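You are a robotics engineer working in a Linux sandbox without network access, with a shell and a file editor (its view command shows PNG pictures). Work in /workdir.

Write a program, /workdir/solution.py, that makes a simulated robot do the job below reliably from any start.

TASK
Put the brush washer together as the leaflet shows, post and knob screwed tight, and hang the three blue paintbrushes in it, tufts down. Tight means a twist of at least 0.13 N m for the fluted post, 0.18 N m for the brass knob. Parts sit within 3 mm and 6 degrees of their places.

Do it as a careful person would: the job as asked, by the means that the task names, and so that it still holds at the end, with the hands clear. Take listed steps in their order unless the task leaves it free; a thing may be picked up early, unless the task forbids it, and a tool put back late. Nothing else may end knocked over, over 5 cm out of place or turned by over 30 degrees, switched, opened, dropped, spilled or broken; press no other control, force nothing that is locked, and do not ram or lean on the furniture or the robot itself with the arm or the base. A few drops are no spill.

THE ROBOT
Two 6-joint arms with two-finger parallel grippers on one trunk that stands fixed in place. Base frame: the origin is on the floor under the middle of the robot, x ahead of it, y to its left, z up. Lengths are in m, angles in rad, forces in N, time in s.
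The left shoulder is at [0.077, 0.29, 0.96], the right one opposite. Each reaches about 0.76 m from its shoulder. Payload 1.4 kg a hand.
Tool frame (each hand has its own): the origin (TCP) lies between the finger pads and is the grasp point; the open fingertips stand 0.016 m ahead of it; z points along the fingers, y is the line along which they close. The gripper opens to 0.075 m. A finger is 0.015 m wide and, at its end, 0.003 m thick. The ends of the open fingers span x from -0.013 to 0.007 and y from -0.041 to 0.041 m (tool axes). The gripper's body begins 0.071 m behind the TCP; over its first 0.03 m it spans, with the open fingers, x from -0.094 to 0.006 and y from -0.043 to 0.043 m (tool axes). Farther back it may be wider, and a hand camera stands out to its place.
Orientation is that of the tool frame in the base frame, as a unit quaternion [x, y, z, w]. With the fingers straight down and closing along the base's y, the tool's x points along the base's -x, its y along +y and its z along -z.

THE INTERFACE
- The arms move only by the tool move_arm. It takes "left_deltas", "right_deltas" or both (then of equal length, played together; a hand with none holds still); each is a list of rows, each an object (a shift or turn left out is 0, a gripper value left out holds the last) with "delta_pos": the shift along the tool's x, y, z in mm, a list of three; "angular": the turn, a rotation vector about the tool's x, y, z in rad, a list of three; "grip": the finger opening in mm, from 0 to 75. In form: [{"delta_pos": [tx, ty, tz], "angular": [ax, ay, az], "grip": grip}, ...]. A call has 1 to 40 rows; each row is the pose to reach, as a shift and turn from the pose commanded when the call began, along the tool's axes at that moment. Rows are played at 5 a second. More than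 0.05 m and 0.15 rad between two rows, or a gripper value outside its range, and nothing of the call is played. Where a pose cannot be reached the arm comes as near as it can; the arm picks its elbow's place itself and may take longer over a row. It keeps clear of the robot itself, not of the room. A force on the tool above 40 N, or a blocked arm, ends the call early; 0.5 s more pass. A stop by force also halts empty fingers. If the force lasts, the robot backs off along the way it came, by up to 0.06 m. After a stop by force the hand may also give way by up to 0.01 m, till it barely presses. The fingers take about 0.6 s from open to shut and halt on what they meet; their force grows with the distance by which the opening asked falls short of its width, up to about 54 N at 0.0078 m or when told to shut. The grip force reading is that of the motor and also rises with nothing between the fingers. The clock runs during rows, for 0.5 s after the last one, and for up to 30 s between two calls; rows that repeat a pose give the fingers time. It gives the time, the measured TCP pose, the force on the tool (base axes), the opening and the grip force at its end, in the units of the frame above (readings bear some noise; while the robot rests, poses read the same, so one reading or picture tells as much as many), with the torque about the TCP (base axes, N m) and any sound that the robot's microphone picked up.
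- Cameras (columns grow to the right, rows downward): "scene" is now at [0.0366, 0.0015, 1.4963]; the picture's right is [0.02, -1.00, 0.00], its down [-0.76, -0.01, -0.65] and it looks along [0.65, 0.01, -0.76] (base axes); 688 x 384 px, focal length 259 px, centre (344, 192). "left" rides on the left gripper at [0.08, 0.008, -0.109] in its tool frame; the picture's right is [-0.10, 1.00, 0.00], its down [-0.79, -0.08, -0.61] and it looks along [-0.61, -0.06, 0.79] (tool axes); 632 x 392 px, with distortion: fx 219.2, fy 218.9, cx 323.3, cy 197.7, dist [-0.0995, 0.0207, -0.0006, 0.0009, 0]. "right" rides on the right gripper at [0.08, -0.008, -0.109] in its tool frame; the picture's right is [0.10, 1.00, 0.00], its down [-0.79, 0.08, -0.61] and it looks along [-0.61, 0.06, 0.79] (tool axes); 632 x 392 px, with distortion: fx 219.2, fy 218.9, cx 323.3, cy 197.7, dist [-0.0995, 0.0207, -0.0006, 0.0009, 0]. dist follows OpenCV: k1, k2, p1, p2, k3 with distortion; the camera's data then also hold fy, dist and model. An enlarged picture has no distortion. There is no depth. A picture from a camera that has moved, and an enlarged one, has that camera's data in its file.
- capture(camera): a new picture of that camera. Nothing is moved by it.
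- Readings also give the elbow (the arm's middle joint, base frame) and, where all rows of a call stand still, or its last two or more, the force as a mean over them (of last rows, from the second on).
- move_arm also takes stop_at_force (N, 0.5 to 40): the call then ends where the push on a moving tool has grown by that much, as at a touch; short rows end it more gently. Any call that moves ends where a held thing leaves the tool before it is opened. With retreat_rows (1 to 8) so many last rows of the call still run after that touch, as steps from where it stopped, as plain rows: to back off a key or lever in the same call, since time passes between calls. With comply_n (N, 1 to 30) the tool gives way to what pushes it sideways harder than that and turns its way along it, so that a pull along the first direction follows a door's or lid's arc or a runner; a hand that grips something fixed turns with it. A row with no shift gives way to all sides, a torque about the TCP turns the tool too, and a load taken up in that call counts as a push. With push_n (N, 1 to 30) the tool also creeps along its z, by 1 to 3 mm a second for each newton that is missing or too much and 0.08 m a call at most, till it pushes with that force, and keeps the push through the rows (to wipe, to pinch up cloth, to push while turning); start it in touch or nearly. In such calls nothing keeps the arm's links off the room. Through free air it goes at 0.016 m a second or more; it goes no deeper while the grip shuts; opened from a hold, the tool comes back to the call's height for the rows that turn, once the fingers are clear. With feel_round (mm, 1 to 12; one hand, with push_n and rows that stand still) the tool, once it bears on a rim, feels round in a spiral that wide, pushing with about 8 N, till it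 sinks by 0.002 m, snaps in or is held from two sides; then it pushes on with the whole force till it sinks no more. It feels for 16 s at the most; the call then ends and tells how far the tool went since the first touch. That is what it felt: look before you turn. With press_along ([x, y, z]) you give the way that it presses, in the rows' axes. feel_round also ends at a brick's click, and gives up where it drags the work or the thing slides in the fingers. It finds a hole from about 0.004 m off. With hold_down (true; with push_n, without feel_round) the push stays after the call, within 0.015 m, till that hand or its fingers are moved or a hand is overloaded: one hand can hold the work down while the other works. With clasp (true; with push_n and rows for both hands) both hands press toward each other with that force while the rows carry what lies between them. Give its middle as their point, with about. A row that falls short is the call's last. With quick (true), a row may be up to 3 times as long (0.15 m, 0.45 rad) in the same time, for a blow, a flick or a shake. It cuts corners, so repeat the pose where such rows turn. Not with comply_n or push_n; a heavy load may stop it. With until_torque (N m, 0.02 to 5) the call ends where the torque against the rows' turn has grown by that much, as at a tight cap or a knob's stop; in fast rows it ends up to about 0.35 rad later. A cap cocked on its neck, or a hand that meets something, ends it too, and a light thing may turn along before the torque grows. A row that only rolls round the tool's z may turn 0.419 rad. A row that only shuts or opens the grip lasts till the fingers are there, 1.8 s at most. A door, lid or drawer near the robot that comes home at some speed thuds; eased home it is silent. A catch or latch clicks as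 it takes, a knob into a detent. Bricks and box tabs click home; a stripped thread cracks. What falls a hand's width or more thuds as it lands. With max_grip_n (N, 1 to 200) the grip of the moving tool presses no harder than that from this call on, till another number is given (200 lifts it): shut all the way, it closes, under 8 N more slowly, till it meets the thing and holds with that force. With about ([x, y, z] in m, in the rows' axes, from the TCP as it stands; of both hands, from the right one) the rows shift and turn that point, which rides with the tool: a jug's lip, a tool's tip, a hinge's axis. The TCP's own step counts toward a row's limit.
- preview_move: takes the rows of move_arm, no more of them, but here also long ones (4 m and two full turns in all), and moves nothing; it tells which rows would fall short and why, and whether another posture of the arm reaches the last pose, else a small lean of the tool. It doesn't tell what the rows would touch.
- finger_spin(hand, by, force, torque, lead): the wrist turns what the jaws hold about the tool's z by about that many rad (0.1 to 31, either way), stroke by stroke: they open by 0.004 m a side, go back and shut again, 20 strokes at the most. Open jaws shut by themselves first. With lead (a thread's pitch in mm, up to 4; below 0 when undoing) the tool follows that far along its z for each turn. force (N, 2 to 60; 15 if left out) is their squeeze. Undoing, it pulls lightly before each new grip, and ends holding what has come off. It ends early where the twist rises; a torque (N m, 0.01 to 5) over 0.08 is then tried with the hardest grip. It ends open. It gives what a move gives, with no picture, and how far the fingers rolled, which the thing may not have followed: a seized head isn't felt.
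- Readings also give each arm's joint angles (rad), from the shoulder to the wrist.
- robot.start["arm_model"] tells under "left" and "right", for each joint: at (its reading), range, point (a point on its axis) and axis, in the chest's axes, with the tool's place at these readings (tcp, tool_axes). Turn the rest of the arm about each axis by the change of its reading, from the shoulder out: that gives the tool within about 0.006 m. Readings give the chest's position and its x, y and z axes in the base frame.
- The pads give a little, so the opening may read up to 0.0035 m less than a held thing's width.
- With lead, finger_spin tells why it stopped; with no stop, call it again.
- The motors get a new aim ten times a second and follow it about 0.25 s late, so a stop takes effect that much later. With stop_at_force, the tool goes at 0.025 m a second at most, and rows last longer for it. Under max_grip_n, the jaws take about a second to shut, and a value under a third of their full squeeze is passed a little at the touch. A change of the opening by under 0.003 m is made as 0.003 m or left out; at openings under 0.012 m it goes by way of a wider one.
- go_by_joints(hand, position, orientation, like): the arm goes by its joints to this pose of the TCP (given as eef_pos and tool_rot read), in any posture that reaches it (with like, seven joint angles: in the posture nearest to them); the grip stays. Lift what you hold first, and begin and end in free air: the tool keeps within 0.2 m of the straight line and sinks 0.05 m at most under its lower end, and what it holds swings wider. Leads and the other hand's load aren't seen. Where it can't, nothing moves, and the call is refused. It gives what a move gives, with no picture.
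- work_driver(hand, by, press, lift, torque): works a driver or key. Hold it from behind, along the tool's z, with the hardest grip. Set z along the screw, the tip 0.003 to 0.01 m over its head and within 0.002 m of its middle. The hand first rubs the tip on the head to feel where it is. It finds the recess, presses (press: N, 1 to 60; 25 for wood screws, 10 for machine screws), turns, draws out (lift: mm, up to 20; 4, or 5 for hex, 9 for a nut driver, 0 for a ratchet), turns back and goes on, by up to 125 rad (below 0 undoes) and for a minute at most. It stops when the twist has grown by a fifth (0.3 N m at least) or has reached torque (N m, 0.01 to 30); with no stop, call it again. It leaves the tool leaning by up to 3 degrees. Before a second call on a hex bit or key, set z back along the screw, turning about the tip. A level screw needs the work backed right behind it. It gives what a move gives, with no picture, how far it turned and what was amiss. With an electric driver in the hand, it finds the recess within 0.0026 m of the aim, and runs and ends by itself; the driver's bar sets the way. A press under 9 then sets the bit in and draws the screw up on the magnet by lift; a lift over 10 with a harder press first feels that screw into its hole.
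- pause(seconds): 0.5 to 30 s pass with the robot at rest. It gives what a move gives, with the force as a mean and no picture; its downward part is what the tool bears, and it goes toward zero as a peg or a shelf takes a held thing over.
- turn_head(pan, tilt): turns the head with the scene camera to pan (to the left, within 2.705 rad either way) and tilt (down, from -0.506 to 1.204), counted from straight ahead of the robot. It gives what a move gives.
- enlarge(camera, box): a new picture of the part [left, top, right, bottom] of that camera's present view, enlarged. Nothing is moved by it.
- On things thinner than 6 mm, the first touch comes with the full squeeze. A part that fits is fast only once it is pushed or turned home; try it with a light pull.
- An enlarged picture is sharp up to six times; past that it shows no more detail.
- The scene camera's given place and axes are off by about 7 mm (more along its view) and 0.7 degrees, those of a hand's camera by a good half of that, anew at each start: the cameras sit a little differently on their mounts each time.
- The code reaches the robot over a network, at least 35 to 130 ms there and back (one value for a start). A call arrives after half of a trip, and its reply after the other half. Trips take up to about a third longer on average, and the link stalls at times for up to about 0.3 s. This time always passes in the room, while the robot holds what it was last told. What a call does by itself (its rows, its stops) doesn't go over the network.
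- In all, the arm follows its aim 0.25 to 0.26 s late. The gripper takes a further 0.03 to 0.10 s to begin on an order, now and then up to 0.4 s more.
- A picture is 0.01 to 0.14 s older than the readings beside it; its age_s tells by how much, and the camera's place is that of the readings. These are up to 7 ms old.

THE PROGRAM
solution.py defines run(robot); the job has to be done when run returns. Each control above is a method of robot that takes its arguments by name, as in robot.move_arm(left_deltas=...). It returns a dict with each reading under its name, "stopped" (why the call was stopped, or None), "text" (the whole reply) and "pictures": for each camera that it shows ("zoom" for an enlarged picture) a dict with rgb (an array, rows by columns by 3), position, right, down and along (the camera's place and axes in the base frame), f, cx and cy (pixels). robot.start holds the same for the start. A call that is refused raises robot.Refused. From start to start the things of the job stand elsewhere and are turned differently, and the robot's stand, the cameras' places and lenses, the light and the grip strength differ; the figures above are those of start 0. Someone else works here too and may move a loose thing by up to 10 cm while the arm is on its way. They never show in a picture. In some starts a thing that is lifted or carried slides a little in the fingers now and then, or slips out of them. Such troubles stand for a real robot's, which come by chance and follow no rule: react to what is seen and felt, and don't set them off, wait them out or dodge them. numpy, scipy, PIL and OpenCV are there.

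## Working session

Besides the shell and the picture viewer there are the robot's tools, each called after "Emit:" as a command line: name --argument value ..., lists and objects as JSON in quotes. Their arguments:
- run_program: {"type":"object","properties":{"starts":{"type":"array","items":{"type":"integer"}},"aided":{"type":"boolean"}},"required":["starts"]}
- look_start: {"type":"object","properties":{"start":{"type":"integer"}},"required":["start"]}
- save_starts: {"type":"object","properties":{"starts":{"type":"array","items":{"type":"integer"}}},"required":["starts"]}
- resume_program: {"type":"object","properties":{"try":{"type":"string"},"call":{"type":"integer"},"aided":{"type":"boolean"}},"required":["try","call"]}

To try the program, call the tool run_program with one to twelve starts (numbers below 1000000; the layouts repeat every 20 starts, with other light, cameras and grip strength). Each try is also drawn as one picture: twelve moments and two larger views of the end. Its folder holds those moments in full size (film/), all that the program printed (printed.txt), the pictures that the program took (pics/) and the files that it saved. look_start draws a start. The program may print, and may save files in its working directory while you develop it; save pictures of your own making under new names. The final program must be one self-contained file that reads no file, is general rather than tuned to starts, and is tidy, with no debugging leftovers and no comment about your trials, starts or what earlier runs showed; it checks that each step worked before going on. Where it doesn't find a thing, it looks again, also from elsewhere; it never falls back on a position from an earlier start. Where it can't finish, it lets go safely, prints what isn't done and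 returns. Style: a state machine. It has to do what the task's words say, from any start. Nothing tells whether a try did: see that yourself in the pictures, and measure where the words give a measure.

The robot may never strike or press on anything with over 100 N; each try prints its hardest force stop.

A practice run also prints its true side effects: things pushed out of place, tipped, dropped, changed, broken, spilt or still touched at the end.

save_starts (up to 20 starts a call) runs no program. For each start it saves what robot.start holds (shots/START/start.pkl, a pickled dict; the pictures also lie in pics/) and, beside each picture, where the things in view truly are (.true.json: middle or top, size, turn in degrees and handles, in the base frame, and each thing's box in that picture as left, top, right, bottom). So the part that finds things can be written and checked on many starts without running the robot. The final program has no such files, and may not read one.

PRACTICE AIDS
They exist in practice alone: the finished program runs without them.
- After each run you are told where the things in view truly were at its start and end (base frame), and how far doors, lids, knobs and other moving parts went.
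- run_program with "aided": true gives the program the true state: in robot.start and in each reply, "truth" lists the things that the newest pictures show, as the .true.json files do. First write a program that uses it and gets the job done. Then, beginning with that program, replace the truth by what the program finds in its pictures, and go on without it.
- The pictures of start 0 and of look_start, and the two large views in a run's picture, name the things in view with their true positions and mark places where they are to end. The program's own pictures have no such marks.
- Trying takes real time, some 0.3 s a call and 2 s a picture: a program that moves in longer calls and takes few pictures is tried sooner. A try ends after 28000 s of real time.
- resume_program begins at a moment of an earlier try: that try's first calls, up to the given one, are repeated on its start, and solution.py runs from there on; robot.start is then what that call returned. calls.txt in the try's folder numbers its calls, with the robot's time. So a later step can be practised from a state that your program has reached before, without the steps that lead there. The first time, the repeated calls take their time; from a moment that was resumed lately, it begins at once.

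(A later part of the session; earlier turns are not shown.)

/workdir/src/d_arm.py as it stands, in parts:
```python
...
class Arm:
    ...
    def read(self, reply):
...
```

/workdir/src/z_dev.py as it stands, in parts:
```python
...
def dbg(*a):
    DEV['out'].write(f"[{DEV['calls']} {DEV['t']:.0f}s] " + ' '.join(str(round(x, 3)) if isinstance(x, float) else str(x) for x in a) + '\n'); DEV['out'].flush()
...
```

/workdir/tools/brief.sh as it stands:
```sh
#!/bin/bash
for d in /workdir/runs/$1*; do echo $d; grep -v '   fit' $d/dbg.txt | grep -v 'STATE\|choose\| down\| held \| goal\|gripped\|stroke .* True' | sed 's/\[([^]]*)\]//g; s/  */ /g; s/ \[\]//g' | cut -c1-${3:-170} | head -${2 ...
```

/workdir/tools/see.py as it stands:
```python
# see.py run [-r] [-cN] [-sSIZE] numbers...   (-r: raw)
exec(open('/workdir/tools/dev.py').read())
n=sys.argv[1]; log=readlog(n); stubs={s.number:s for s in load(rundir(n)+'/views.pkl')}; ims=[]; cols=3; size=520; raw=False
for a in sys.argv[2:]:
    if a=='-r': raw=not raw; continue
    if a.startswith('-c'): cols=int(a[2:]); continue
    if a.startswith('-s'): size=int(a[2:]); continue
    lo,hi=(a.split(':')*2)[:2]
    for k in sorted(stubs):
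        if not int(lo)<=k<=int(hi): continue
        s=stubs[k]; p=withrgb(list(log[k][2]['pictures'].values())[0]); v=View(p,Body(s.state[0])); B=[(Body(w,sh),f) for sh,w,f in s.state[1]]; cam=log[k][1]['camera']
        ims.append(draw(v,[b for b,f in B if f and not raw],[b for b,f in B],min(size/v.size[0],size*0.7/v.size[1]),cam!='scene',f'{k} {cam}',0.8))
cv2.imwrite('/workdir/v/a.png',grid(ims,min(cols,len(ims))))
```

Emit:
run_program --starts '[21,22,25,26,27,29,30,31,33,34,35,36]' --aided true

```text
start 21: the program ran to its end; ended at 1384 s after 727 calls; force stops 0; side effects: none; picture: runs/019_start21/film.png
truly, at the start (base frame, m): washer sieve middle [0.365, 0.074, 0.753], turned 89.0 degrees; brush holder disc middle [0.592, 0.252, 0.752], turned 144.0 degrees; blue paintbrush middle [0.459, -0.265, 0.758], turned -90.0 degrees; blue paintbrush middle [0.459, -0.34, 0.758], turned -90.0 degrees; blue paintbrush middle [0.459, -0.415, 0.758], turned -90.0 degrees; fluted post middle [0.39, 0.215, 0.787], turned -90.0 degrees; brass knob middle [0.454, 0.228, 0.75], turned -81.0 degrees; washer pot middle [0.47, -0.095, 0.767], turned -90.0 degrees; brush washer board middle [0.44, -0.095, 0.744], turned -90.0 degrees
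truly, at the end (base frame, m): washer sieve middle [0.471, -0.094, 0.771], turned 120.0 degrees; brush holder disc middle [0.47, -0.094, 0.853], turned 36.0 degrees; blue paintbrush middle [0.485, -0.063, 0.868], turned -128.0 degrees; blue paintbrush middle [0.491, -0.12, 0.868], turned -59.0 degrees; blue paintbrush middle [0.436, -0.096, 0.868], turned -28.0 degrees; fluted post middle [0.47, -0.094, 0.828], turned -126.0 degrees; brass knob middle [0.47, -0.094, 0.872], turned -122.0 degrees
The brush washer is put together and the brushes hang in it.

start 22: the program ran to its end; ended at 1391 s after 727 calls; force stops 0; side effects: none; picture: runs/019_start22/film.png
truly, at the start (base frame, m): washer sieve middle [0.293, -0.088, 0.753], turned -172.0 degrees; brush holder disc middle [0.451, 0.155, 0.752], turned 150.0 degrees; blue paintbrush middle [0.41, -0.165, 0.758], turned -90.0 degrees; blue paintbrush middle [0.41, -0.24, 0.758], turned -90.0 degrees; blue paintbrush middle [0.41, -0.315, 0.758], turned -90.0 degrees; fluted post middle [0.34, 0.315, 0.787], turned -90.0 degrees; brass knob middle [0.366, 0.375, 0.75], turned -175.0 degrees; washer pot middle [0.42, 0.005, 0.767], turned -90.0 degrees; brush washer board middle [0.39, 0.005, 0.744], turned -90.0 degrees; brush washer leaflet middle [0.727, 0.057, 0.863], turned -105.0 degrees
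truly, at the end (base frame, m): washer sieve middle [0.423, 0.006, 0.771], turned -179.0 degrees; brush holder disc middle [0.423, 0.006, 0.853], turned 165.0 degrees; blue paintbrush middle [0.448, -0.019, 0.868], turned -65.0 degrees; blue paintbrush middle [0.391, -0.002, 0.868], turned -75.0 degrees; blue paintbrush middle [0.432, 0.038, 0.868], turned -129.0 degrees; fluted post middle [0.423, 0.006, 0.828], turned -125.0 degrees; brass knob middle [0.423, 0.006, 0.872], turned 142.0 degrees
solution.py:1528: RuntimeWarning: invalid value encountered in arccos
  dbg('sweep', arm.side, len(self.sweep), np.arccos(-self.sweep[0][2, 2]) / DEG)
Setback: the disc is not where it was
The brush washer is put together and the brushes hang in it.

start 25: the program ran to its end; ended at 1275 s after 685 calls; force stops 0; side effects: none; picture: runs/019_start25/film.png
truly, at the start (base frame, m): washer sieve middle [0.231, -0.018, 0.753], turned -171.0 degrees; brush holder disc middle [0.485, 0.274, 0.752], turned 169.0 degrees; blue paintbrush middle [0.359, -0.215, 0.758], turned -90.0 degrees; blue paintbrush middle [0.359, -0.29, 0.758], turned -90.0 degrees; blue paintbrush middle [0.359, -0.365, 0.758], turned -90.0 degrees; fluted post middle [0.29, 0.265, 0.787], turned -90.0 degrees; brass knob middle [0.29, 0.363, 0.75], turned 159.0 degrees; washer pot middle [0.37, -0.045, 0.767], turned -90.0 degrees; brush washer board middle [0.34, -0.045, 0.744], turned -90.0 degrees; brush washer leaflet middle [0.667, -0.067, 0.863], turned -84.0 degrees
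truly, at the end (base frame, m): washer sieve middle [0.373, -0.044, 0.771], turned -148.0 degrees; brush holder disc middle [0.373, -0.045, 0.853], turned 47.0 degrees; blue paintbrush middle [0.342, -0.054, 0.868], turned -85.0 degrees; blue paintbrush middle [0.399, -0.068, 0.868], turned -65.0 degrees; blue paintbrush middle [0.381, -0.012, 0.868], turned -115.0 degrees; fluted post middle [0.373, -0.044, 0.828], turned -87.0 degrees; brass knob middle [0.373, -0.044, 0.872], turned 55.0 degrees
The brush washer is put together and the brushes hang in it.

start 26: the program ran to its end; ended at 1250 s after 696 calls; force stops 0; side effects: none; picture: runs/019_start26/film.png
truly, at the start (base frame, m): washer sieve middle [0.257, 0.21, 0.753], turned -7.0 degrees; brush holder disc middle [0.419, 0.275, 0.752], turned -179.0 degrees; blue paintbrush middle [0.36, -0.115, 0.758], turned -90.0 degrees; blue paintbrush middle [0.36, -0.19, 0.758], turned -90.0 degrees; blue paintbrush middle [0.36, -0.265, 0.758], turned -90.0 degrees; fluted post middle [0.29, 0.365, 0.787], turned -90.0 degrees; brass knob middle [0.389, 0.465, 0.75], turned 140.0 degrees; washer pot middle [0.37, 0.055, 0.767], turned -90.0 degrees; brush washer board middle [0.34, 0.055, 0.744], turned -90.0 degrees; brush washer leaflet middle [0.645, 0.103, 0.863], turned -89.0 degrees
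truly, at the end (base frame, m): washer sieve middle [0.369, 0.056, 0.771], turned -35.0 degrees; brush holder disc middle [0.368, 0.055, 0.853], turned 178.0 degrees; blue paintbrush middle [0.339, 0.04, 0.868], turned -53.0 degrees; blue paintbrush middle [0.397, 0.038, 0.868], turned -45.0 degrees; blue paintbrush middle [0.37, 0.091, 0.868], turned -115.0 degrees; fluted post middle [0.368, 0.056, 0.828], turned -174.0 degrees; brass knob middle [0.368, 0.056, 0.872], turned 100.0 degrees
solution.py:1528: RuntimeWarning: invalid value encountered in arccos
  dbg('sweep', arm.side, len(self.sweep), np.arccos(-self.sweep[0][2, 2]) / DEG)
The brush washer is put together and the brushes hang in it.

start 27: the program ran to its end; ended at 1256 s after 687 calls; force stops 0; side effects: none; picture: runs/019_start27/film.png
truly, at the start (base frame, m): washer sieve middle [0.253, 0.295, 0.753], turned -56.0 degrees; brush holder disc middle [0.429, 0.302, 0.752], turned 45.0 degrees; blue paintbrush middle [0.36, -0.065, 0.758], turned -90.0 degrees; blue paintbrush middle [0.36, -0.14, 0.758], turned -90.0 degrees; blue paintbrush middle [0.36, -0.215, 0.758], turned -90.0 degrees; fluted post middle [0.29, 0.415, 0.787], turned -90.0 degrees; brass knob middle [0.389, 0.45, 0.75], turned -144.0 degrees; washer pot middle [0.37, 0.105, 0.767], turned -90.0 degrees; brush washer board middle [0.34, 0.105, 0.744], turned -90.0 degrees; brush washer leaflet middle [0.634, 0.198, 0.863], turned -88.0 degrees
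truly, at the end (base frame, m): washer sieve middle [0.368, 0.104, 0.771], turned -26.0 degrees; brush holder disc middle [0.368, 0.104, 0.853], turned -55.0 degrees; blue paintbrush middle [0.399, 0.092, 0.868], turned -42.0 degrees; blue paintbrush middle [0.341, 0.086, 0.868], turned -47.0 degrees; blue paintbrush middle [0.366, 0.14, 0.868], turned -102.0 degrees; fluted post middle [0.368, 0.105, 0.828], turned -168.0 degrees; brass knob middle [0.368, 0.105, 0.872], turned -171.0 degrees; washer pot middle [0.368, 0.105, 0.767], turned -91.0 degrees; brush washer board middle [0.34, 0.105, 0.744], turned -90.0 degrees
solution.py:1528: RuntimeWarning: invalid value encountered in arccos
  dbg('sweep', arm.side, len(self.sweep), np.arccos(-self.sweep[0][2, 2]) / DEG)
The brush washer is put together and the brushes hang in it.

start 29: the program ran to its end; ended at 1980 s after 1214 calls; force stops 0; side effects: none; picture: runs/019_start29/film.png
truly, at the start (base frame, m): washer sieve middle [0.341, 0.172, 0.753], turned 99.0 degrees; brush holder disc middle [0.515, 0.305, 0.752], turned -90.0 degrees; blue paintbrush middle [0.459, -0.065, 0.758], turned -90.0 degrees; blue paintbrush middle [0.459, -0.14, 0.758], turned -90.0 degrees; blue paintbrush middle [0.459, -0.215, 0.758], turned -90.0 degrees; fluted post middle [0.39, 0.415, 0.787], turned -90.0 degrees; brass knob middle [0.307, 0.395, 0.75], turned 126.0 degrees; washer pot middle [0.47, 0.105, 0.767], turned -90.0 degrees; brush washer board middle [0.44, 0.105, 0.744], turned -90.0 degrees
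truly, at the end (base frame, m): washer sieve middle [0.465, 0.117, 0.771], turned 125.0 degrees; brush holder disc middle [0.465, 0.117, 0.853], turned 171.0 degrees; blue paintbrush middle [0.433, 0.104, 0.868], turned -99.0 degrees; blue paintbrush middle [0.492, 0.097, 0.868], turned -69.0 degrees; blue paintbrush middle [0.472, 0.151, 0.868], turned -108.0 degrees; fluted post middle [0.465, 0.117, 0.828], turned -117.0 degrees; brass knob middle [0.465, 0.117, 0.872], turned 59.0 degrees
Setback: the sieve does not go in
Setback: the post is not where it was
solution.py:1528: RuntimeWarning: invalid value encountered in arccos
  dbg('sweep', arm.side, len(self.sweep), np.arccos(-self.sweep[0][2, 2]) / DEG)
Setback: the post is not where it was
Setback: the post is not where it was
Setback: the post is not where it was
Setback: the post is not where it was
Setback: the post is not where it was
Setback: the post is not where it was
The brush washer is put together and the brushes hang in it.

start 30: the program ran to its end; ended at 1312 s after 692 calls; force stops 0; side effects: none; picture: runs/019_start30/film.png
truly, at the start (base frame, m): washer sieve middle [0.355, 0.168, 0.753], turned -79.0 degrees; brush holder disc middle [0.52, 0.121, 0.752], turned 165.0 degrees; blue paintbrush middle [0.459, -0.215, 0.758], turned -90.0 degrees; blue paintbrush middle [0.459, -0.29, 0.758], turned -90.0 degrees; blue paintbrush middle [0.459, -0.365, 0.758], turned -90.0 degrees; fluted post middle [0.39, 0.265, 0.787], turned -90.0 degrees; brass knob middle [0.463, 0.341, 0.75], turned -121.0 degrees; washer pot middle [0.47, -0.045, 0.767], turned -90.0 degrees; brush washer board middle [0.44, -0.045, 0.744], turned -90.0 degrees; brush washer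 leaflet middle [0.749, -0.154, 0.863], turned -83.0 degrees
truly, at the end (base frame, m): washer sieve middle [0.469, -0.044, 0.771], turned -115.0 degrees; brush holder disc middle [0.468, -0.043, 0.853], turned 163.0 degrees; blue paintbrush middle [0.435, -0.051, 0.868], turned -131.0 degrees; blue paintbrush middle [0.478, -0.011, 0.868], turned -121.0 degrees; blue paintbrush middle [0.491, -0.069, 0.868], turned -63.0 degrees; fluted post middle [0.469, -0.043, 0.828], turned -123.0 degrees; brass knob middle [0.469, -0.043, 0.872], turned -159.0 degrees
Setback: the disc is not where it was
The brush washer is put together and the brushes hang in it.

start 31: the program ran to its end; ended at 1394 s after 804 calls; force stops 0; side effects: none; picture: runs/019_start31/film.png
truly, at the start (base frame, m): washer sieve middle [0.226, 0.281, 0.753], turned 103.0 degrees; brush holder disc middle [0.439, 0.27, 0.752], turned 125.0 degrees; blue paintbrush middle [0.36, -0.065, 0.758], turned -90.0 degrees; blue paintbrush middle [0.36, -0.14, 0.758], turned -90.0 degrees; blue paintbrush middle [0.36, -0.215, 0.758], turned -90.0 degrees; fluted post middle [0.29, 0.415, 0.787], turned -90.0 degrees; brass knob middle [0.312, 0.371, 0.75], turned -143.0 degrees; washer pot middle [0.37, 0.105, 0.767], turned -90.0 degrees; brush washer board middle [0.34, 0.105, 0.744], turned -90.0 degrees; brush washer leaflet middle [0.67, 0.056, 0.863], turned -95.0 degrees
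truly, at the end (base frame, m): washer sieve middle [0.369, 0.106, 0.771], turned 134.0 degrees; brush holder disc middle [0.368, 0.106, 0.853], turned 61.0 degrees; blue paintbrush middle [0.369, 0.141, 0.868], turned -102.0 degrees; blue paintbrush middle [0.339, 0.09, 0.868], turned -47.0 degrees; blue paintbrush middle [0.398, 0.091, 0.868], turned -42.0 degrees; fluted post middle [0.368, 0.106, 0.828], turned -73.0 degrees; brass knob middle [0.368, 0.106, 0.872], turned -132.0 degrees; washer pot middle [0.368, 0.106, 0.767], turned -94.0 degrees; brush washer board middle [0.34, 0.105, 0.744], turned -90.0 degrees
Setback: the left arm was stopped: stopped in row 6 (left hand): the held thing left the tool; the commanded pose is now the measured one
solution.py:1528: RuntimeWarning: invalid value encountered in arccos
  dbg('sweep', arm.side, len(self.sweep), np.arccos(-self.sweep[0][2, 2]) / DEG)
Setback: the left arm was stopped: stopped in row 6 (left hand): the held thing left the tool; the commanded pose is now the measured one
Setback: the left arm was stopped: stopped in row 5 (left hand): the held thing left the tool; the commanded pose is now the measured one
Setback: the left arm was stopped: stopped in row 13 (left hand): the held thing left the tool; the commanded pose is now the measured one
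The brush washer is put together and the brushes hang in it.

start 33: the program ran to its end; ended at 1314 s after 700 calls; force stops 0; side effects: none; picture: runs/019_start33/film.png
truly, at the start (base frame, m): washer sieve middle [0.337, 0.102, 0.753], turned 12.0 degrees; brush holder disc middle [0.598, 0.186, 0.752], turned 177.0 degrees; blue paintbrush middle [0.46, -0.265, 0.758], turned -90.0 degrees; blue paintbrush middle [0.46, -0.34, 0.758], turned -90.0 degrees; blue paintbrush middle [0.46, -0.415, 0.758], turned -90.0 degrees; fluted post middle [0.39, 0.215, 0.787], turned -90.0 degrees; brass knob middle [0.448, 0.168, 0.75], turned -11.0 degrees
truly, at the end (base frame, m): washer sieve middle [0.473, -0.093, 0.771], turned -14.0 degrees; brush holder disc middle [0.473, -0.093, 0.853], turned 162.0 degrees; blue paintbrush middle [0.439, -0.1, 0.868], turned -109.0 degrees; blue paintbrush middle [0.496, -0.117, 0.868], turned -58.0 degrees; blue paintbrush middle [0.485, -0.061, 0.868], turned -119.0 degrees; fluted post middle [0.472, -0.093, 0.828], turned -121.0 degrees; brass knob middle [0.472, -0.093, 0.872], turned -6.0 degrees
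solution.py:1528: RuntimeWarning: invalid value encountered in arccos
  dbg('sweep', arm.side, len(self.sweep), np.arccos(-self.sweep[0][2, 2]) / DEG)
The brush washer is put together and the brushes hang in it.

start 34: the program ran to its end; ended at 1628 s after 945 calls; force stops 0; side effects: none; picture: runs/019_start34/film.png
truly, at the start (base frame, m): washer sieve middle [0.391, 0.191, 0.753], turned -64.0 degrees; brush holder disc middle [0.631, 0.164, 0.752], turned 5.0 degrees; blue paintbrush middle [0.509, -0.165, 0.758], turned -90.0 degrees; blue paintbrush middle [0.509, -0.24, 0.758], turned -90.0 degrees; blue paintbrush middle [0.509, -0.315, 0.758], turned -90.0 degrees; fluted post middle [0.44, 0.315, 0.787], turned -90.0 degrees; brass knob middle [0.616, 0.391, 0.75], turned -41.0 degrees
truly, at the end (base frame, m): washer sieve middle [0.52, 0.004, 0.771], turned -77.0 degrees; brush holder disc middle [0.52, 0.004, 0.853], turned -77.0 degrees; blue paintbrush middle [0.53, 0.038, 0.868], turned -111.0 degrees; blue paintbrush middle [0.544, -0.019, 0.868], turned -41.0 degrees; blue paintbrush middle [0.487, -0.004, 0.868], turned -122.0 degrees; fluted post middle [0.52, 0.004, 0.828], turned -112.0 degrees; brass knob middle [0.52, 0.004, 0.872], turned -81.0 degrees
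Setback: the disc is not where it was
Setback: the fingers have missed the knob
The brush washer is put together and the brushes hang in it.

start 35: the program ran to its end; ended at 1441 s after 775 calls; force stops 0; side effects: none; picture: runs/019_start35/film.png
truly, at the start (base frame, m): washer sieve middle [0.477, 0.071, 0.753], turned -88.0 degrees; brush holder disc middle [0.603, 0.081, 0.752], turned -152.0 degrees; blue paintbrush middle [0.509, -0.265, 0.758], turned -90.0 degrees; blue paintbrush middle [0.509, -0.34, 0.758], turned -90.0 degrees; blue paintbrush middle [0.509, -0.415, 0.758], turned -90.0 degrees; fluted post middle [0.44, 0.215, 0.787], turned -90.0 degrees; brass knob middle [0.555, 0.175, 0.75], turned 60.0 degrees
truly, at the end (base frame, m): washer sieve middle [0.519, -0.094, 0.771], turned -112.0 degrees; brush holder disc middle [0.518, -0.092, 0.853], turned 154.0 degrees; blue paintbrush middle [0.532, -0.062, 0.868], turned -162.0 degrees; blue paintbrush middle [0.537, -0.121, 0.868], turned -30.0 degrees; blue paintbrush middle [0.484, -0.094, 0.868], turned -113.0 degrees; fluted post middle [0.519, -0.093, 0.828], turned -122.0 degrees; brass knob middle [0.519, -0.093, 0.872], turned 13.0 degrees
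The brush washer is put together and the brushes hang in it.

start 36: the program ran to its end; ended at 1341 s after 745 calls; force stops 0; side effects: none; picture: runs/019_start36/film.png
truly, at the start (base frame, m): washer sieve middle [0.289, 0.285, 0.753], turned -17.0 degrees; brush holder disc middle [0.503, 0.319, 0.752], turned -77.0 degrees; blue paintbrush middle [0.41, -0.065, 0.758], turned -90.0 degrees; blue paintbrush middle [0.41, -0.14, 0.758], turned -90.0 degrees; blue paintbrush middle [0.41, -0.215, 0.758], turned -90.0 degrees; fluted post middle [0.34, 0.415, 0.787], turned -90.0 degrees; brass knob middle [0.306, 0.481, 0.75], turned -128.0 degrees
truly, at the end (base frame, m): washer sieve middle [0.421, 0.107, 0.771], turned -62.0 degrees; brush holder disc middle [0.421, 0.107, 0.853], turned 180.0 degrees; blue paintbrush middle [0.45, 0.09, 0.868], turned -61.0 degrees; blue paintbrush middle [0.393, 0.091, 0.868], turned -53.0 degrees; blue paintbrush middle [0.421, 0.141, 0.868], turned -89.0 degrees; fluted post middle [0.421, 0.108, 0.828], turned -116.0 degrees; brass knob middle [0.421, 0.108, 0.872], turned 162.0 degrees; washer pot middle [0.421, 0.108, 0.767], turned -95.0 degrees; brush washer board middle [0.39, 0.105, 0.744], turned -90.0 degrees
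Setback: the sieve is not where it was
solution.py:1528: RuntimeWarning: invalid value encountered in arccos
  dbg('sweep', arm.side, len(self.sweep), np.arccos(-self.sweep[0][2, 2]) / DEG)
The brush washer is put together and the brushes hang in it.
```

```bash
cd /workdir; tools/brief.sh 019_start29 90 190
```

```text
/workdir/runs/019_start29
[29 70s] plan sieve left 0.998 lean 20.0
[69 123s] EXTRA move_arm {'left hand out of reach, approached as far as the arm can': 'row 2 (row 2: the arm would meet the other arm; short by 0.004 m and 0.0 rad)'}
[70 124s] EXTRA move_arm {'left hand out of reach, approached as far as the arm can': 'row 2 (row 2: the arm would meet the other arm; short by 0.004 m and 0.0 rad)'}
[74 124s] lowered [ 0.61 -0.28 10.2 ] 0.055
[84 137s] EXTRA move_arm {'left hand out of reach, approached as far as the arm can': 'row 2 (row 2: the arm would meet the other arm; short by 0.005 m and 0.0 rad)'}
[88 137s] lowered [-0.33 0.33 13.96] 0.405
[102 156s] EXTRA move_arm {'left hand out of reach, approached as far as the arm can': 'row 2 (row 2: the arm would meet the other arm; short by 0.004 m and 0.0 rad)'}
[106 156s] lowered [ 0.72 -0.43 7.72] 0.289
[117 166s] lowered [ 0.25 -0.29 28.77] 0.061
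[139 188s] lowered [-0.71 1.56 44.35] 0.098
[161 208s] lowered [-1.61 0.48 47.87] 0.063
[172 218s] lowered [ 0.18 -0.68 55.63] 0.241
[187 233s] lowered [ 1.96 0.06 54.23] 0.241
[198 244s] lowered [-0.11 1.27 55.68] 0.278
[209 254s] lowered [-0.28 1.65 56.14] 0.346
[228 273s] lowered [-1.03 0.58 47.81] 0.456
[244 288s] lowered [-2.29 -0.22 50.55] 0.047
[259 302s] lowered [ 0.74 -1.56 51. ] 0.36
[270 312s] lowered [ 1.22 -1.7 57.38] 0.059
[270 312s] TROUBLE lower the sieve does not go in
[318 375s] EXTRA move_arm {'left hand out of reach, approached as far as the arm can': 'row 3 (row 3: the arm would meet the other arm; short by 0.003 m and 0.0 rad)'}
[322 375s] lowered [ 0.4 -0.76 6.15] 0.153
[332 388s] EXTRA move_arm {'left hand out of reach, approached as far as the arm can': 'row 2 (row 2: the arm would meet the other arm; short by 0.003 m and 0.0 rad)'}
[336 388s] lowered [-0.8 -0.1 9.57] 0.269
[355 408s] lowered [ 0.37 -0.82 0.06] 0.027
[362 416s] seated sieve [-0.77 -0.08 0.06] 0.133 
[364 428s] plan post left 0.989 lean 20.0
[412 485s] lowered [0.82 0.02 5.16] 1.296
[419 513s] sweep left 21 0.0
[426 528s] TROUBLE screw the post is not where it was
[438 537s] FOUND post [471.02 106.02 828.43] [0. 0. 1.] 
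[441 549s] PINNED True [468.29 105.37 833.2 ] [-0. 0. 1.] 
[442 556s] sweep left 21 nan
[449 570s] TROUBLE screw the post is not where it was
[461 580s] FOUND post [470.1 110.54 828.44] [-0. 0. 1.] 
[464 591s] PINNED True [467.37 109.75 833.25] [-0. 0. 1.] 
[465 597s] sweep left 21 nan
[472 612s] TROUBLE screw the post is not where it was
[484 621s] FOUND post [469.25 111.51 828.46] [-0. 0. 1.] 
[487 632s] PINNED True [466.58 110.76 833.29] [-0. 0. 1.] 
[488 639s] sweep left 21 nan
[495 653s] TROUBLE screw the post is not where it was
[507 662s] FOUND post [469.01 112.28 828.49] [-0. 0. 1.] 
[510 674s] PINNED True [466.23 111.63 833.35] [-0. 0. 1.] 
[511 681s] sweep left 21 nan
[518 695s] TROUBLE screw the post is not where it was
[530 704s] FOUND post [468.14 114.59 828.52] [-0. 0. 1.] 
[533 715s] PINNED True [465.32 113.84 833.29] [-0. 0. 1.] 
[534 721s] sweep left 21 nan
[541 736s] TROUBLE screw the post is not where it was
[553 745s] FOUND post [468.08 115.06 828.54] [-0. 0. 1.] 
[556 757s] PINNED True [465.23 114.33 833.38] [-0. 0. 1.] 
[557 763s] sweep left 21 0.0
[564 778s] TROUBLE screw the post is not where it was
[576 787s] FOUND post [466.26 118.24 828.55] [-0. 0. 1.] 
[579 798s] PINNED True [463.53 117.58 833.28] [-0. 0. 1.] 
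[580 805s] sweep left 21 nan
[673 1044s] STOP stopped in row 34 (left hand): the torque grew by the amount asked; the commanded pose is now the measured one
[673 1044s] stroke 7 21 42.038 False [ 0.07 -0.06 0.03] [ 0.1 -0.4 -1.8] 
[691 1075s] tighten 41.454 [0. 0. 0.03 0.09 0.08 0.12 0.19 0.12 0.16 0.19 0.15 0.22 0.25 0.29] [-1. 1. 23.7] 
[697 1087s] seated post [-0.37 -0.78 2.2 ] 0.231 
[698 1092s] plan disc left 0.989 lean 20.0
[745 1152s] lowered [ 0.12 -0.19 -0.08] 0.388
[752 1160s] seated disc [-0.18 -0.1 -0.16] 0.092 
[754 1173s] plan knob left 0.989 lean 20.0
[791 1215s] lowered [0.28 0.08 7.09] 0.152
[798 1242s] sweep left 21 10.0
[920 1568s] STOP stopped in row 11 (left hand): the torque grew by the amount asked; the commanded pose is now the measured one
[920 1568s] stroke 11 21 122.081 False [ 0.03 0.05 -0.06] [ 0.3 -0.7 0. ] 
[967 1622s] tighten 122.0 [0. 0. 0.05 0.1 0.09 0.09 0.15 0.12 0.17 0.13 0.19 0.21 0.11 0.27 0.2 0.23 0.28 0.26 0.34 0.25 0.27 0.29 0.34 0.26 0.23 0.19 0.2 0.17 0.17 0.18 0.21 0.22 0.21 0.19 
 0.11 0.04 0.24] [ 0.1 -0.2 22.2] 
[978 1641s] STOP stopped in row 2 (left hand): the torque grew by the amount asked; the commanded pose is now the measured one
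[978 1641s] stroke 12 21 122.0 False [ 0. 0. -0.02] [0.1 0. 1.8] 
[990 1658s] tighten 122.0 [0. 0. 0.08 0.12 0.21 0.29 0.33 0.5 ] [-4.2 0.6 24.7] 
[996 1669s] seated knob [-0.69 -0.09 0.1 ] 0.271 
[997 1678s] plan brush right 0.644 lean 85.0
[1059 1754s] lowered [ 0.63 -0.02 0.13] 0.181
[1066 1762s] seated brush [0.29 0.43 0.16] 0.232 
[1068 1778s] plan brush right 0.656 lean 85.0
[1131 1855s] lowered [0.63 1.98 0.36] 1.635
[1138 1863s] seated brush [0.32 1.27 0.32] 0.284 
[1140 1875s] plan brush right 0.621 lean 90.0
[1200 1954s] lowered [ 0.64 -0.09 0.13] 1.46
[1207 1962s] seated brush [-0.54 -0.93 0.03] 0.126 
[1213 1974s] seated brush [0.74 0.12 0.33] 0.017 
[1213 1974s] seated brush [0.61 0.96 0.1 ] 0.005 
[1213 1974s] seated brush [-0.52 -1.1 0.18] 0.043 
```

```bash
cd /workdir; tools/brief.sh 019_start31 50 170; tools/brief.sh 019_start34 50 170
```

```text
/workdir/runs/019_start31
[31 69s] plan sieve left 0.878 lean -0.0
[78 128s] lowered [ 0.8 -0.41 0.05] 0.055
[85 136s] seated sieve [ 0.77 -0.33 0.11] 0.17 
[87 148s] plan post left 0.987 lean 20.0
[116 174s] FOUND post [286.84 415.67 786.62] [ 0. -0. 1.] 
[119 186s] PINNED True [286.7 415.77 787.12] [-0. 0. 1.] 
[120 191s] plan post left 0.976 lean 20.0
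[159 239s] lowered [ 0.03 -0.05 5.04] 0.126
[166 269s] sweep left 22 nan
[238 458s] STOP stopped in row 10 (left hand): the torque grew by the amount asked; the commanded pose is now the measured one
[238 458s] stroke 7 22 41.583 False [-0.08 -0.04 -0.09] [0.7 0.2 0. ] 
[265 492s] tighten 41.27 [ 0. 0. 0.03 0.07 0.05 0.08 0.04 0.01 -0.03 -0.02 0.05 0.03 0.09 0.07 0.14 0.13 0.19 0.21 0.2 0.22 0.22 0.28 0.29] [-0.6 -1.2 21.1] 
[271 504s] seated post [-0.4 -0.52 1.85] 0.24 
[272 509s] plan disc left 0.994 lean 20.0
[314 564s] lowered [ 0.59 -0.5 -0.14] 0.178
[321 571s] seated disc [ 0.53 -0.56 -0.2 ] 0.079 
[323 584s] plan knob left 0.987 lean 20.0
[352 610s] FOUND knob [313.22 371.28 749.57] [0. 0. 1.] 
[355 617s] PINNED True [313.13 371.17 749.74] [-0.01 0.01 1. ] 
[356 622s] plan knob left 0.979 lean 20.0
[379 647s] FOUND knob [310.75 370.87 749.58] [0. 0. 1.] 
[382 654s] PINNED True [310.73 370.8 749.65] [-0.01 0.01 1. ] 
[383 659s] plan knob left 0.981 lean 20.0
[397 682s] EXTRA move_arm {'heard': 'thud'}
[411 689s] FOUND knob [355.59 253.19 749.57] [ 0. -0. 1.] 
[414 697s] PINNED True [355.56 253.27 749.4 ] [-0. 0.01 1. ] 
[415 703s] plan knob left 0.981 lean 20.0
[453 746s] lowered [ 0.28 -0.03 6.92] 0.361
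[460 774s] sweep left 22 nan
[557 1046s] STOP stopped in row 27 (left hand): the torque grew by the amount asked; the commanded pose is now the measured one
[557 1046s] stroke 10 22 122.904 False [ 0.04 0.01 -0.01] [-0.8 0.1 -0.4] 
[597 1097s] tighten 122.444 [ 0. 0. -0.02 0.01 -0.01 -0.02 0.02 0.11 0.1 0.12 0.09 0.13 0.16 0.13 0.06 0.13 0.15 0.18 0.14 0.17 0.23 0.25 0.24 0.22 0.24 0.26 0.28 0.26 0.
[603 1106s] seated knob [ 0.35 -0.25 0.35] 0.582 
[604 1116s] plan brush right 0.669 lean 80.0
[661 1188s] lowered [-0.03 1.32 0.28] 0.878
[668 1195s] seated brush [0.56 1.17 0.39] 0.07 
[670 1210s] plan brush right 0.735 lean 70.0
[726 1278s] lowered [-0.43 1.41 0.49] 0.982
[733 1285s] seated brush [-0.06 1.61 0.14] 0.186 
[735 1298s] plan brush right 0.706 lean 75.0
[789 1366s] lowered [-0.28 1.35 0.36] 0.483
[796 1374s] seated brush [-0.07 1.4 0.29] 0.0 
[802 1387s] seated brush [0.75 0.99 0.23] 0.104 
[802 1387s] seated brush [0.19 1.73 0.29] 0.205 
[802 1387s] seated brush [0.2 1.28 0.31] 0.214 
/workdir/runs/019_start34
[29 65s] plan sieve left 0.969 lean 25.0
[72 117s] lowered [ 0.62 -0.77 0.05] 0.047
[79 124s] seated sieve [ 0.43 -0.43 0.11] 0.082 
[81 136s] plan post left 0.961 lean 25.0
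[119 182s] lowered [1.09 0.11 4.98] 1.765
[126 208s] sweep left 11 30.0
[254 487s] STOP stopped in row 13 (left hand): the torque grew by the amount asked; the commanded pose is now the measured one
[254 487s] stroke 14 11 41.0 False [ 0.09 -0.05 -0.03] [ 0.1 -0.6 0.9] 
[274 519s] tighten 42.052 [ 0. 0. -0.02 0.08 0.1 0.13 0.11 0.14 0.2 0.23 0.21 0.24 0.28 0.29] [-0.5 -0.4 24.5] 
[281 536s] seated post [-1.03 -0.02 0.67] 0.76 
[282 542s] plan disc left 0.938 lean 30.0
[286 550s] TROUBLE approach the disc is not where it was
[298 560s] FOUND disc [589.6 217.89 752.47] [ 0. -0. 1.] 
[301 567s] PINNED True [589.65 217.94 752.42] [-0. 0. 1.] 
[302 574s] plan disc left 0.935 lean 30.0
[351 632s] lowered [ 0.35 -0.01 22.87] 0.47
[378 660s] lowered [ 0.24 -0.67 -0.05] 0.245
[385 669s] seated disc [ 0.37 -0.53 -0.15] 0.044 
[387 681s] plan knob left 0.935 lean 30.0
[395 694s] TROUBLE grasp the fingers have missed the knob
[407 705s] FOUND knob [611.5 387.18 750.15] [0. 0. 1.] 
[410 711s] PINNED True [611.3 386.96 750.34] [-0.01 0. 1. ] 
[411 716s] plan knob left 0.935 lean 30.0
[446 759s] lowered [ 0.79 -0.64 7.11] 0.24
[453 783s] sweep right 9 30.0
[689 1262s] STOP stopped in row 4 (right hand): the torque grew by the amount asked; the commanded pose is now the measured one
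[689 1262s] stroke 27 9 122.0 False [ 0. 0.08 -0.01] [0. 0.4 0.1] 
[733 1316s] tighten 122.0 [0. 0. 0.02 0.1 0.11 0.1 0.1 0.1 0.12 0.1 0.16 0.19 0.19 0.19 0.19 0.24 0.29 0.28 0.25 0.3 0.31 0.31 0.17 0.26 0.27 0.23 0.23 0.21 0.23 0.16 0.1
[740 1332s] seated knob [-0.09 -0.38 -0.04] 0.507 
[741 1342s] plan brush right 0.618 lean 90.0
[799 1416s] lowered [0.58 1.4 0.31] 1.285
[806 1424s] seated brush [0.58 1.68 0.35] 0.121 
[808 1438s] plan brush right 0.602 lean 90.0
[866 1512s] lowered [-0.36 1.65 0.41] 1.242
[873 1519s] seated brush [-0.09 1.24 0.51] 0.098 
[875 1532s] plan brush right 0.618 lean 90.0
[931 1604s] lowered [0.36 0.81 0.2 ] 1.34
[938 1611s] seated brush [-0.43 -0.2 0.31] 0.115 
[944 1622s] seated brush [0.6 1.22 0.33] 0.065 
[944 1622s] seated brush [0.12 1.05 0.39] 0.078 
[944 1622s] seated brush [-0.42 -0.48 0.38] 0.028 
```

```bash
cd /workdir; cat > tools/tight.py <<'E'
import sys,glob,re
for d in sorted(glob.glob(f'/workdir/runs/{sys.argv[1]}*')):
    s=open(d+'/dbg.txt').read().replace('\n ',' '); out=[]
    for l in s.split('\n'):
        m=re.match(r'\[(\d+) \d+s\] tighten ([\d.]+) \[([^\]]*)\] \[[^\]]*\] (.*)',l)
        if m:
            t=[float(x) for x in m[3].split()]; tr=re.findall(r'\(([^)]*)\)',m[4])
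            out.append(f"h{float(m[2]):.1f} n{len(t)-2} last{t[-3:]} yaw{[x.split(',')[3].strip() for x in tr]}")
    print(d[-8:],' | '.join(out))
E
python3 tools/tight.py 019; awk '/^\[419 /,/^\[442 /' runs/019_start29/dbg.txt | cut -c1-220 | grep -v 'fit \[43[0-9]\]\|fit \[438' | head -20; python3 tools/see.py 19.29 -c3 66 67 421 422 426 449
```

```text
_start21 h41.5 n15 last[0.27, 0.23, 0.28] yaw['-89.0', '-109.0'] | h122.3 n20 last[0.34, 0.33, 0.34] yaw['-91.0', '-120.0']
_start22 h41.5 n5 last[0.17, 0.28, 0.31] yaw['-90.0', '-105.0'] | h122.0 n40 last[0.36, 0.32, 0.34] yaw['-92.0', '143.0']
_start25 h41.5 n13 last[0.22, 0.25, 0.28] yaw['-89.0', '-69.0'] | h122.0 n30 last[0.29, 0.35, 0.39] yaw['-92.0', '58.0']
_start26 h41.3 n9 last[0.2, 0.27, 0.28] yaw['-90.0', '-157.0'] | h122.8 n34 last[0.36, 0.33, 0.34] yaw['-92.0', '102.0']
_start27 h41.4 n9 last[0.21, 0.26, 0.31] yaw['-90.0', '-153.0'] | h123.0 n18 last[0.34, 0.34, 0.36] yaw['-90.0', '-170.0']
_start29 h41.5 n12 last[0.22, 0.25, 0.29] yaw['-85.0', '-97.0'] | h122.0 n40 last[0.11, 0.04, 0.24] yaw['-87.0', '65.0'] | h122.0 n6 last[0.29, 0.33, 0.5] yaw['-88.0', '61.0']
_start30 h41.0 n13 last[0.25, 0.28, 0.29] yaw['-90.0', '-105.0'] | h122.0 n21 last[0.34, 0.31, 0.35] yaw['-93.0', '-156.0']
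_start31 h41.3 n21 last[0.22, 0.28, 0.29] yaw['-90.0', '-54.0'] | h122.4 n31 last[0.36, 0.34, 0.36] yaw['-93.0', '-129.0']
_start33 h41.4 n10 last[0.2, 0.3, 0.3] yaw['-89.0', '-108.0'] | h122.0 n20 last[0.25, 0.34, 0.43] yaw['-89.0', '-3.0']
_start34 h42.1 n12 last[0.24, 0.28, 0.29] yaw['-90.0', '-95.0'] | h122.0 n34 last[0.27, 0.39, 0.38] yaw['-92.0', '-79.0']
_start35 h41.0 n22 last[0.24, 0.28, 0.33] yaw['-91.0', '-104.0'] | h122.0 n28 last[0.28, 0.36, 0.37] yaw['-93.0', '16.0']
_start36 h41.1 n35 last[0.23, 0.28, 0.29] yaw['-90.0', '-99.0'] | h122.3 n39 last[0.28, 0.37, 0.4] yaw['-94.0', '162.0']
[419 513s] sweep left 21 0.0
[422 518s]    fit [422] tool[ 0.4  1.6 -0.2 -0.1 -0.1  0. ] boa:1.00/106 pot:0.72/102 sie:0.93/30 dis:0.88/86 bru:0.78/46 bru:0.74/46 bru:0.79/47 pos:0.69/39 0.3s
[423 518s]    fit [422, 423] tool[-0.3 -0.4 -0.   0.  -0.1  0. ] post[-0.6  0.6  1.1 -0.3 -0.4  0. ] pot[-0.3 -0.7  0.  -0.  -0.   2.6] boa:1.00/124 pot:0.77/315 sie:0.96/123 dis:0.88/86 bru:0.78/46 bru:0.74/46 bru:0.79/
[424 522s] STATE screw post
[426 528s]    fit [426] tool[-0.7  0.3  0.  -0.1  0.  -0.1] boa:1.00/88 pot:0.79/132 sie:0.94/47 dis:0.89/9 kno:0.73/15 pos:0.21/56 0.3s
[426 528s]    fit [426] tool[-0.1 -0.1  0.   0.  -0.  -0. ] post[ 0.  -0.   0.2  0.1  0.3 -0. ] pot[ 0.  -0.1  0.   0.   0.  -0.5] boa:1.00/88 pot:0.77/132 sie:0.94/47 dis:0.90/10 kno:0.80/15 pos:0.25/56 0.4s
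[426 528s] TROUBLE screw the post is not where it was
[426 528s] STATE recover post
[430 532s] STATE search post
[438 537s]    choose post 14/0.78/53 3/0.35/54 2/0.36/53 3/0.43/54 -1/0.20/70 -2/0.07/68 0/0.00/61 8/0.38/53 17/0.77/60
[438 537s] FOUND post [471.02 106.02 828.43] [0. 0. 1.] [(0.468, 0.105, 0.833, 139.0, 0)]
[440 549s]    fit [440] tool[0.1 1.  0.6 0.  0.1 0.2] boa:0.96/57 pot:0.90/72 sie:0.85/26 bru:0.75/44 bru:0.72/46 bru:0.69/51 pos:0.20/51 0.2s
[441 549s]    choose post 71/0.78/224 49/0.65/224 69/0.77/224 11/0.42/217 69/0.77/224 12/0.38/218 12/0.38/225 7/0.35/216 7/0.34/215
[441 549s]    fit [440, 441] post[-0.   0.1  0.1 -0.2 -0.  -0. ] pos:0.77/166 0.1s
[441 549s] PINNED True [468.29 105.37 833.2 ] [-0.  0.  1.] [(0.468, 0.105, 0.833, 139.0, 0)]
[441 549s] STATE choose post
[441 549s] STATE take_over post
[442 556s] sweep left 21 nan
```

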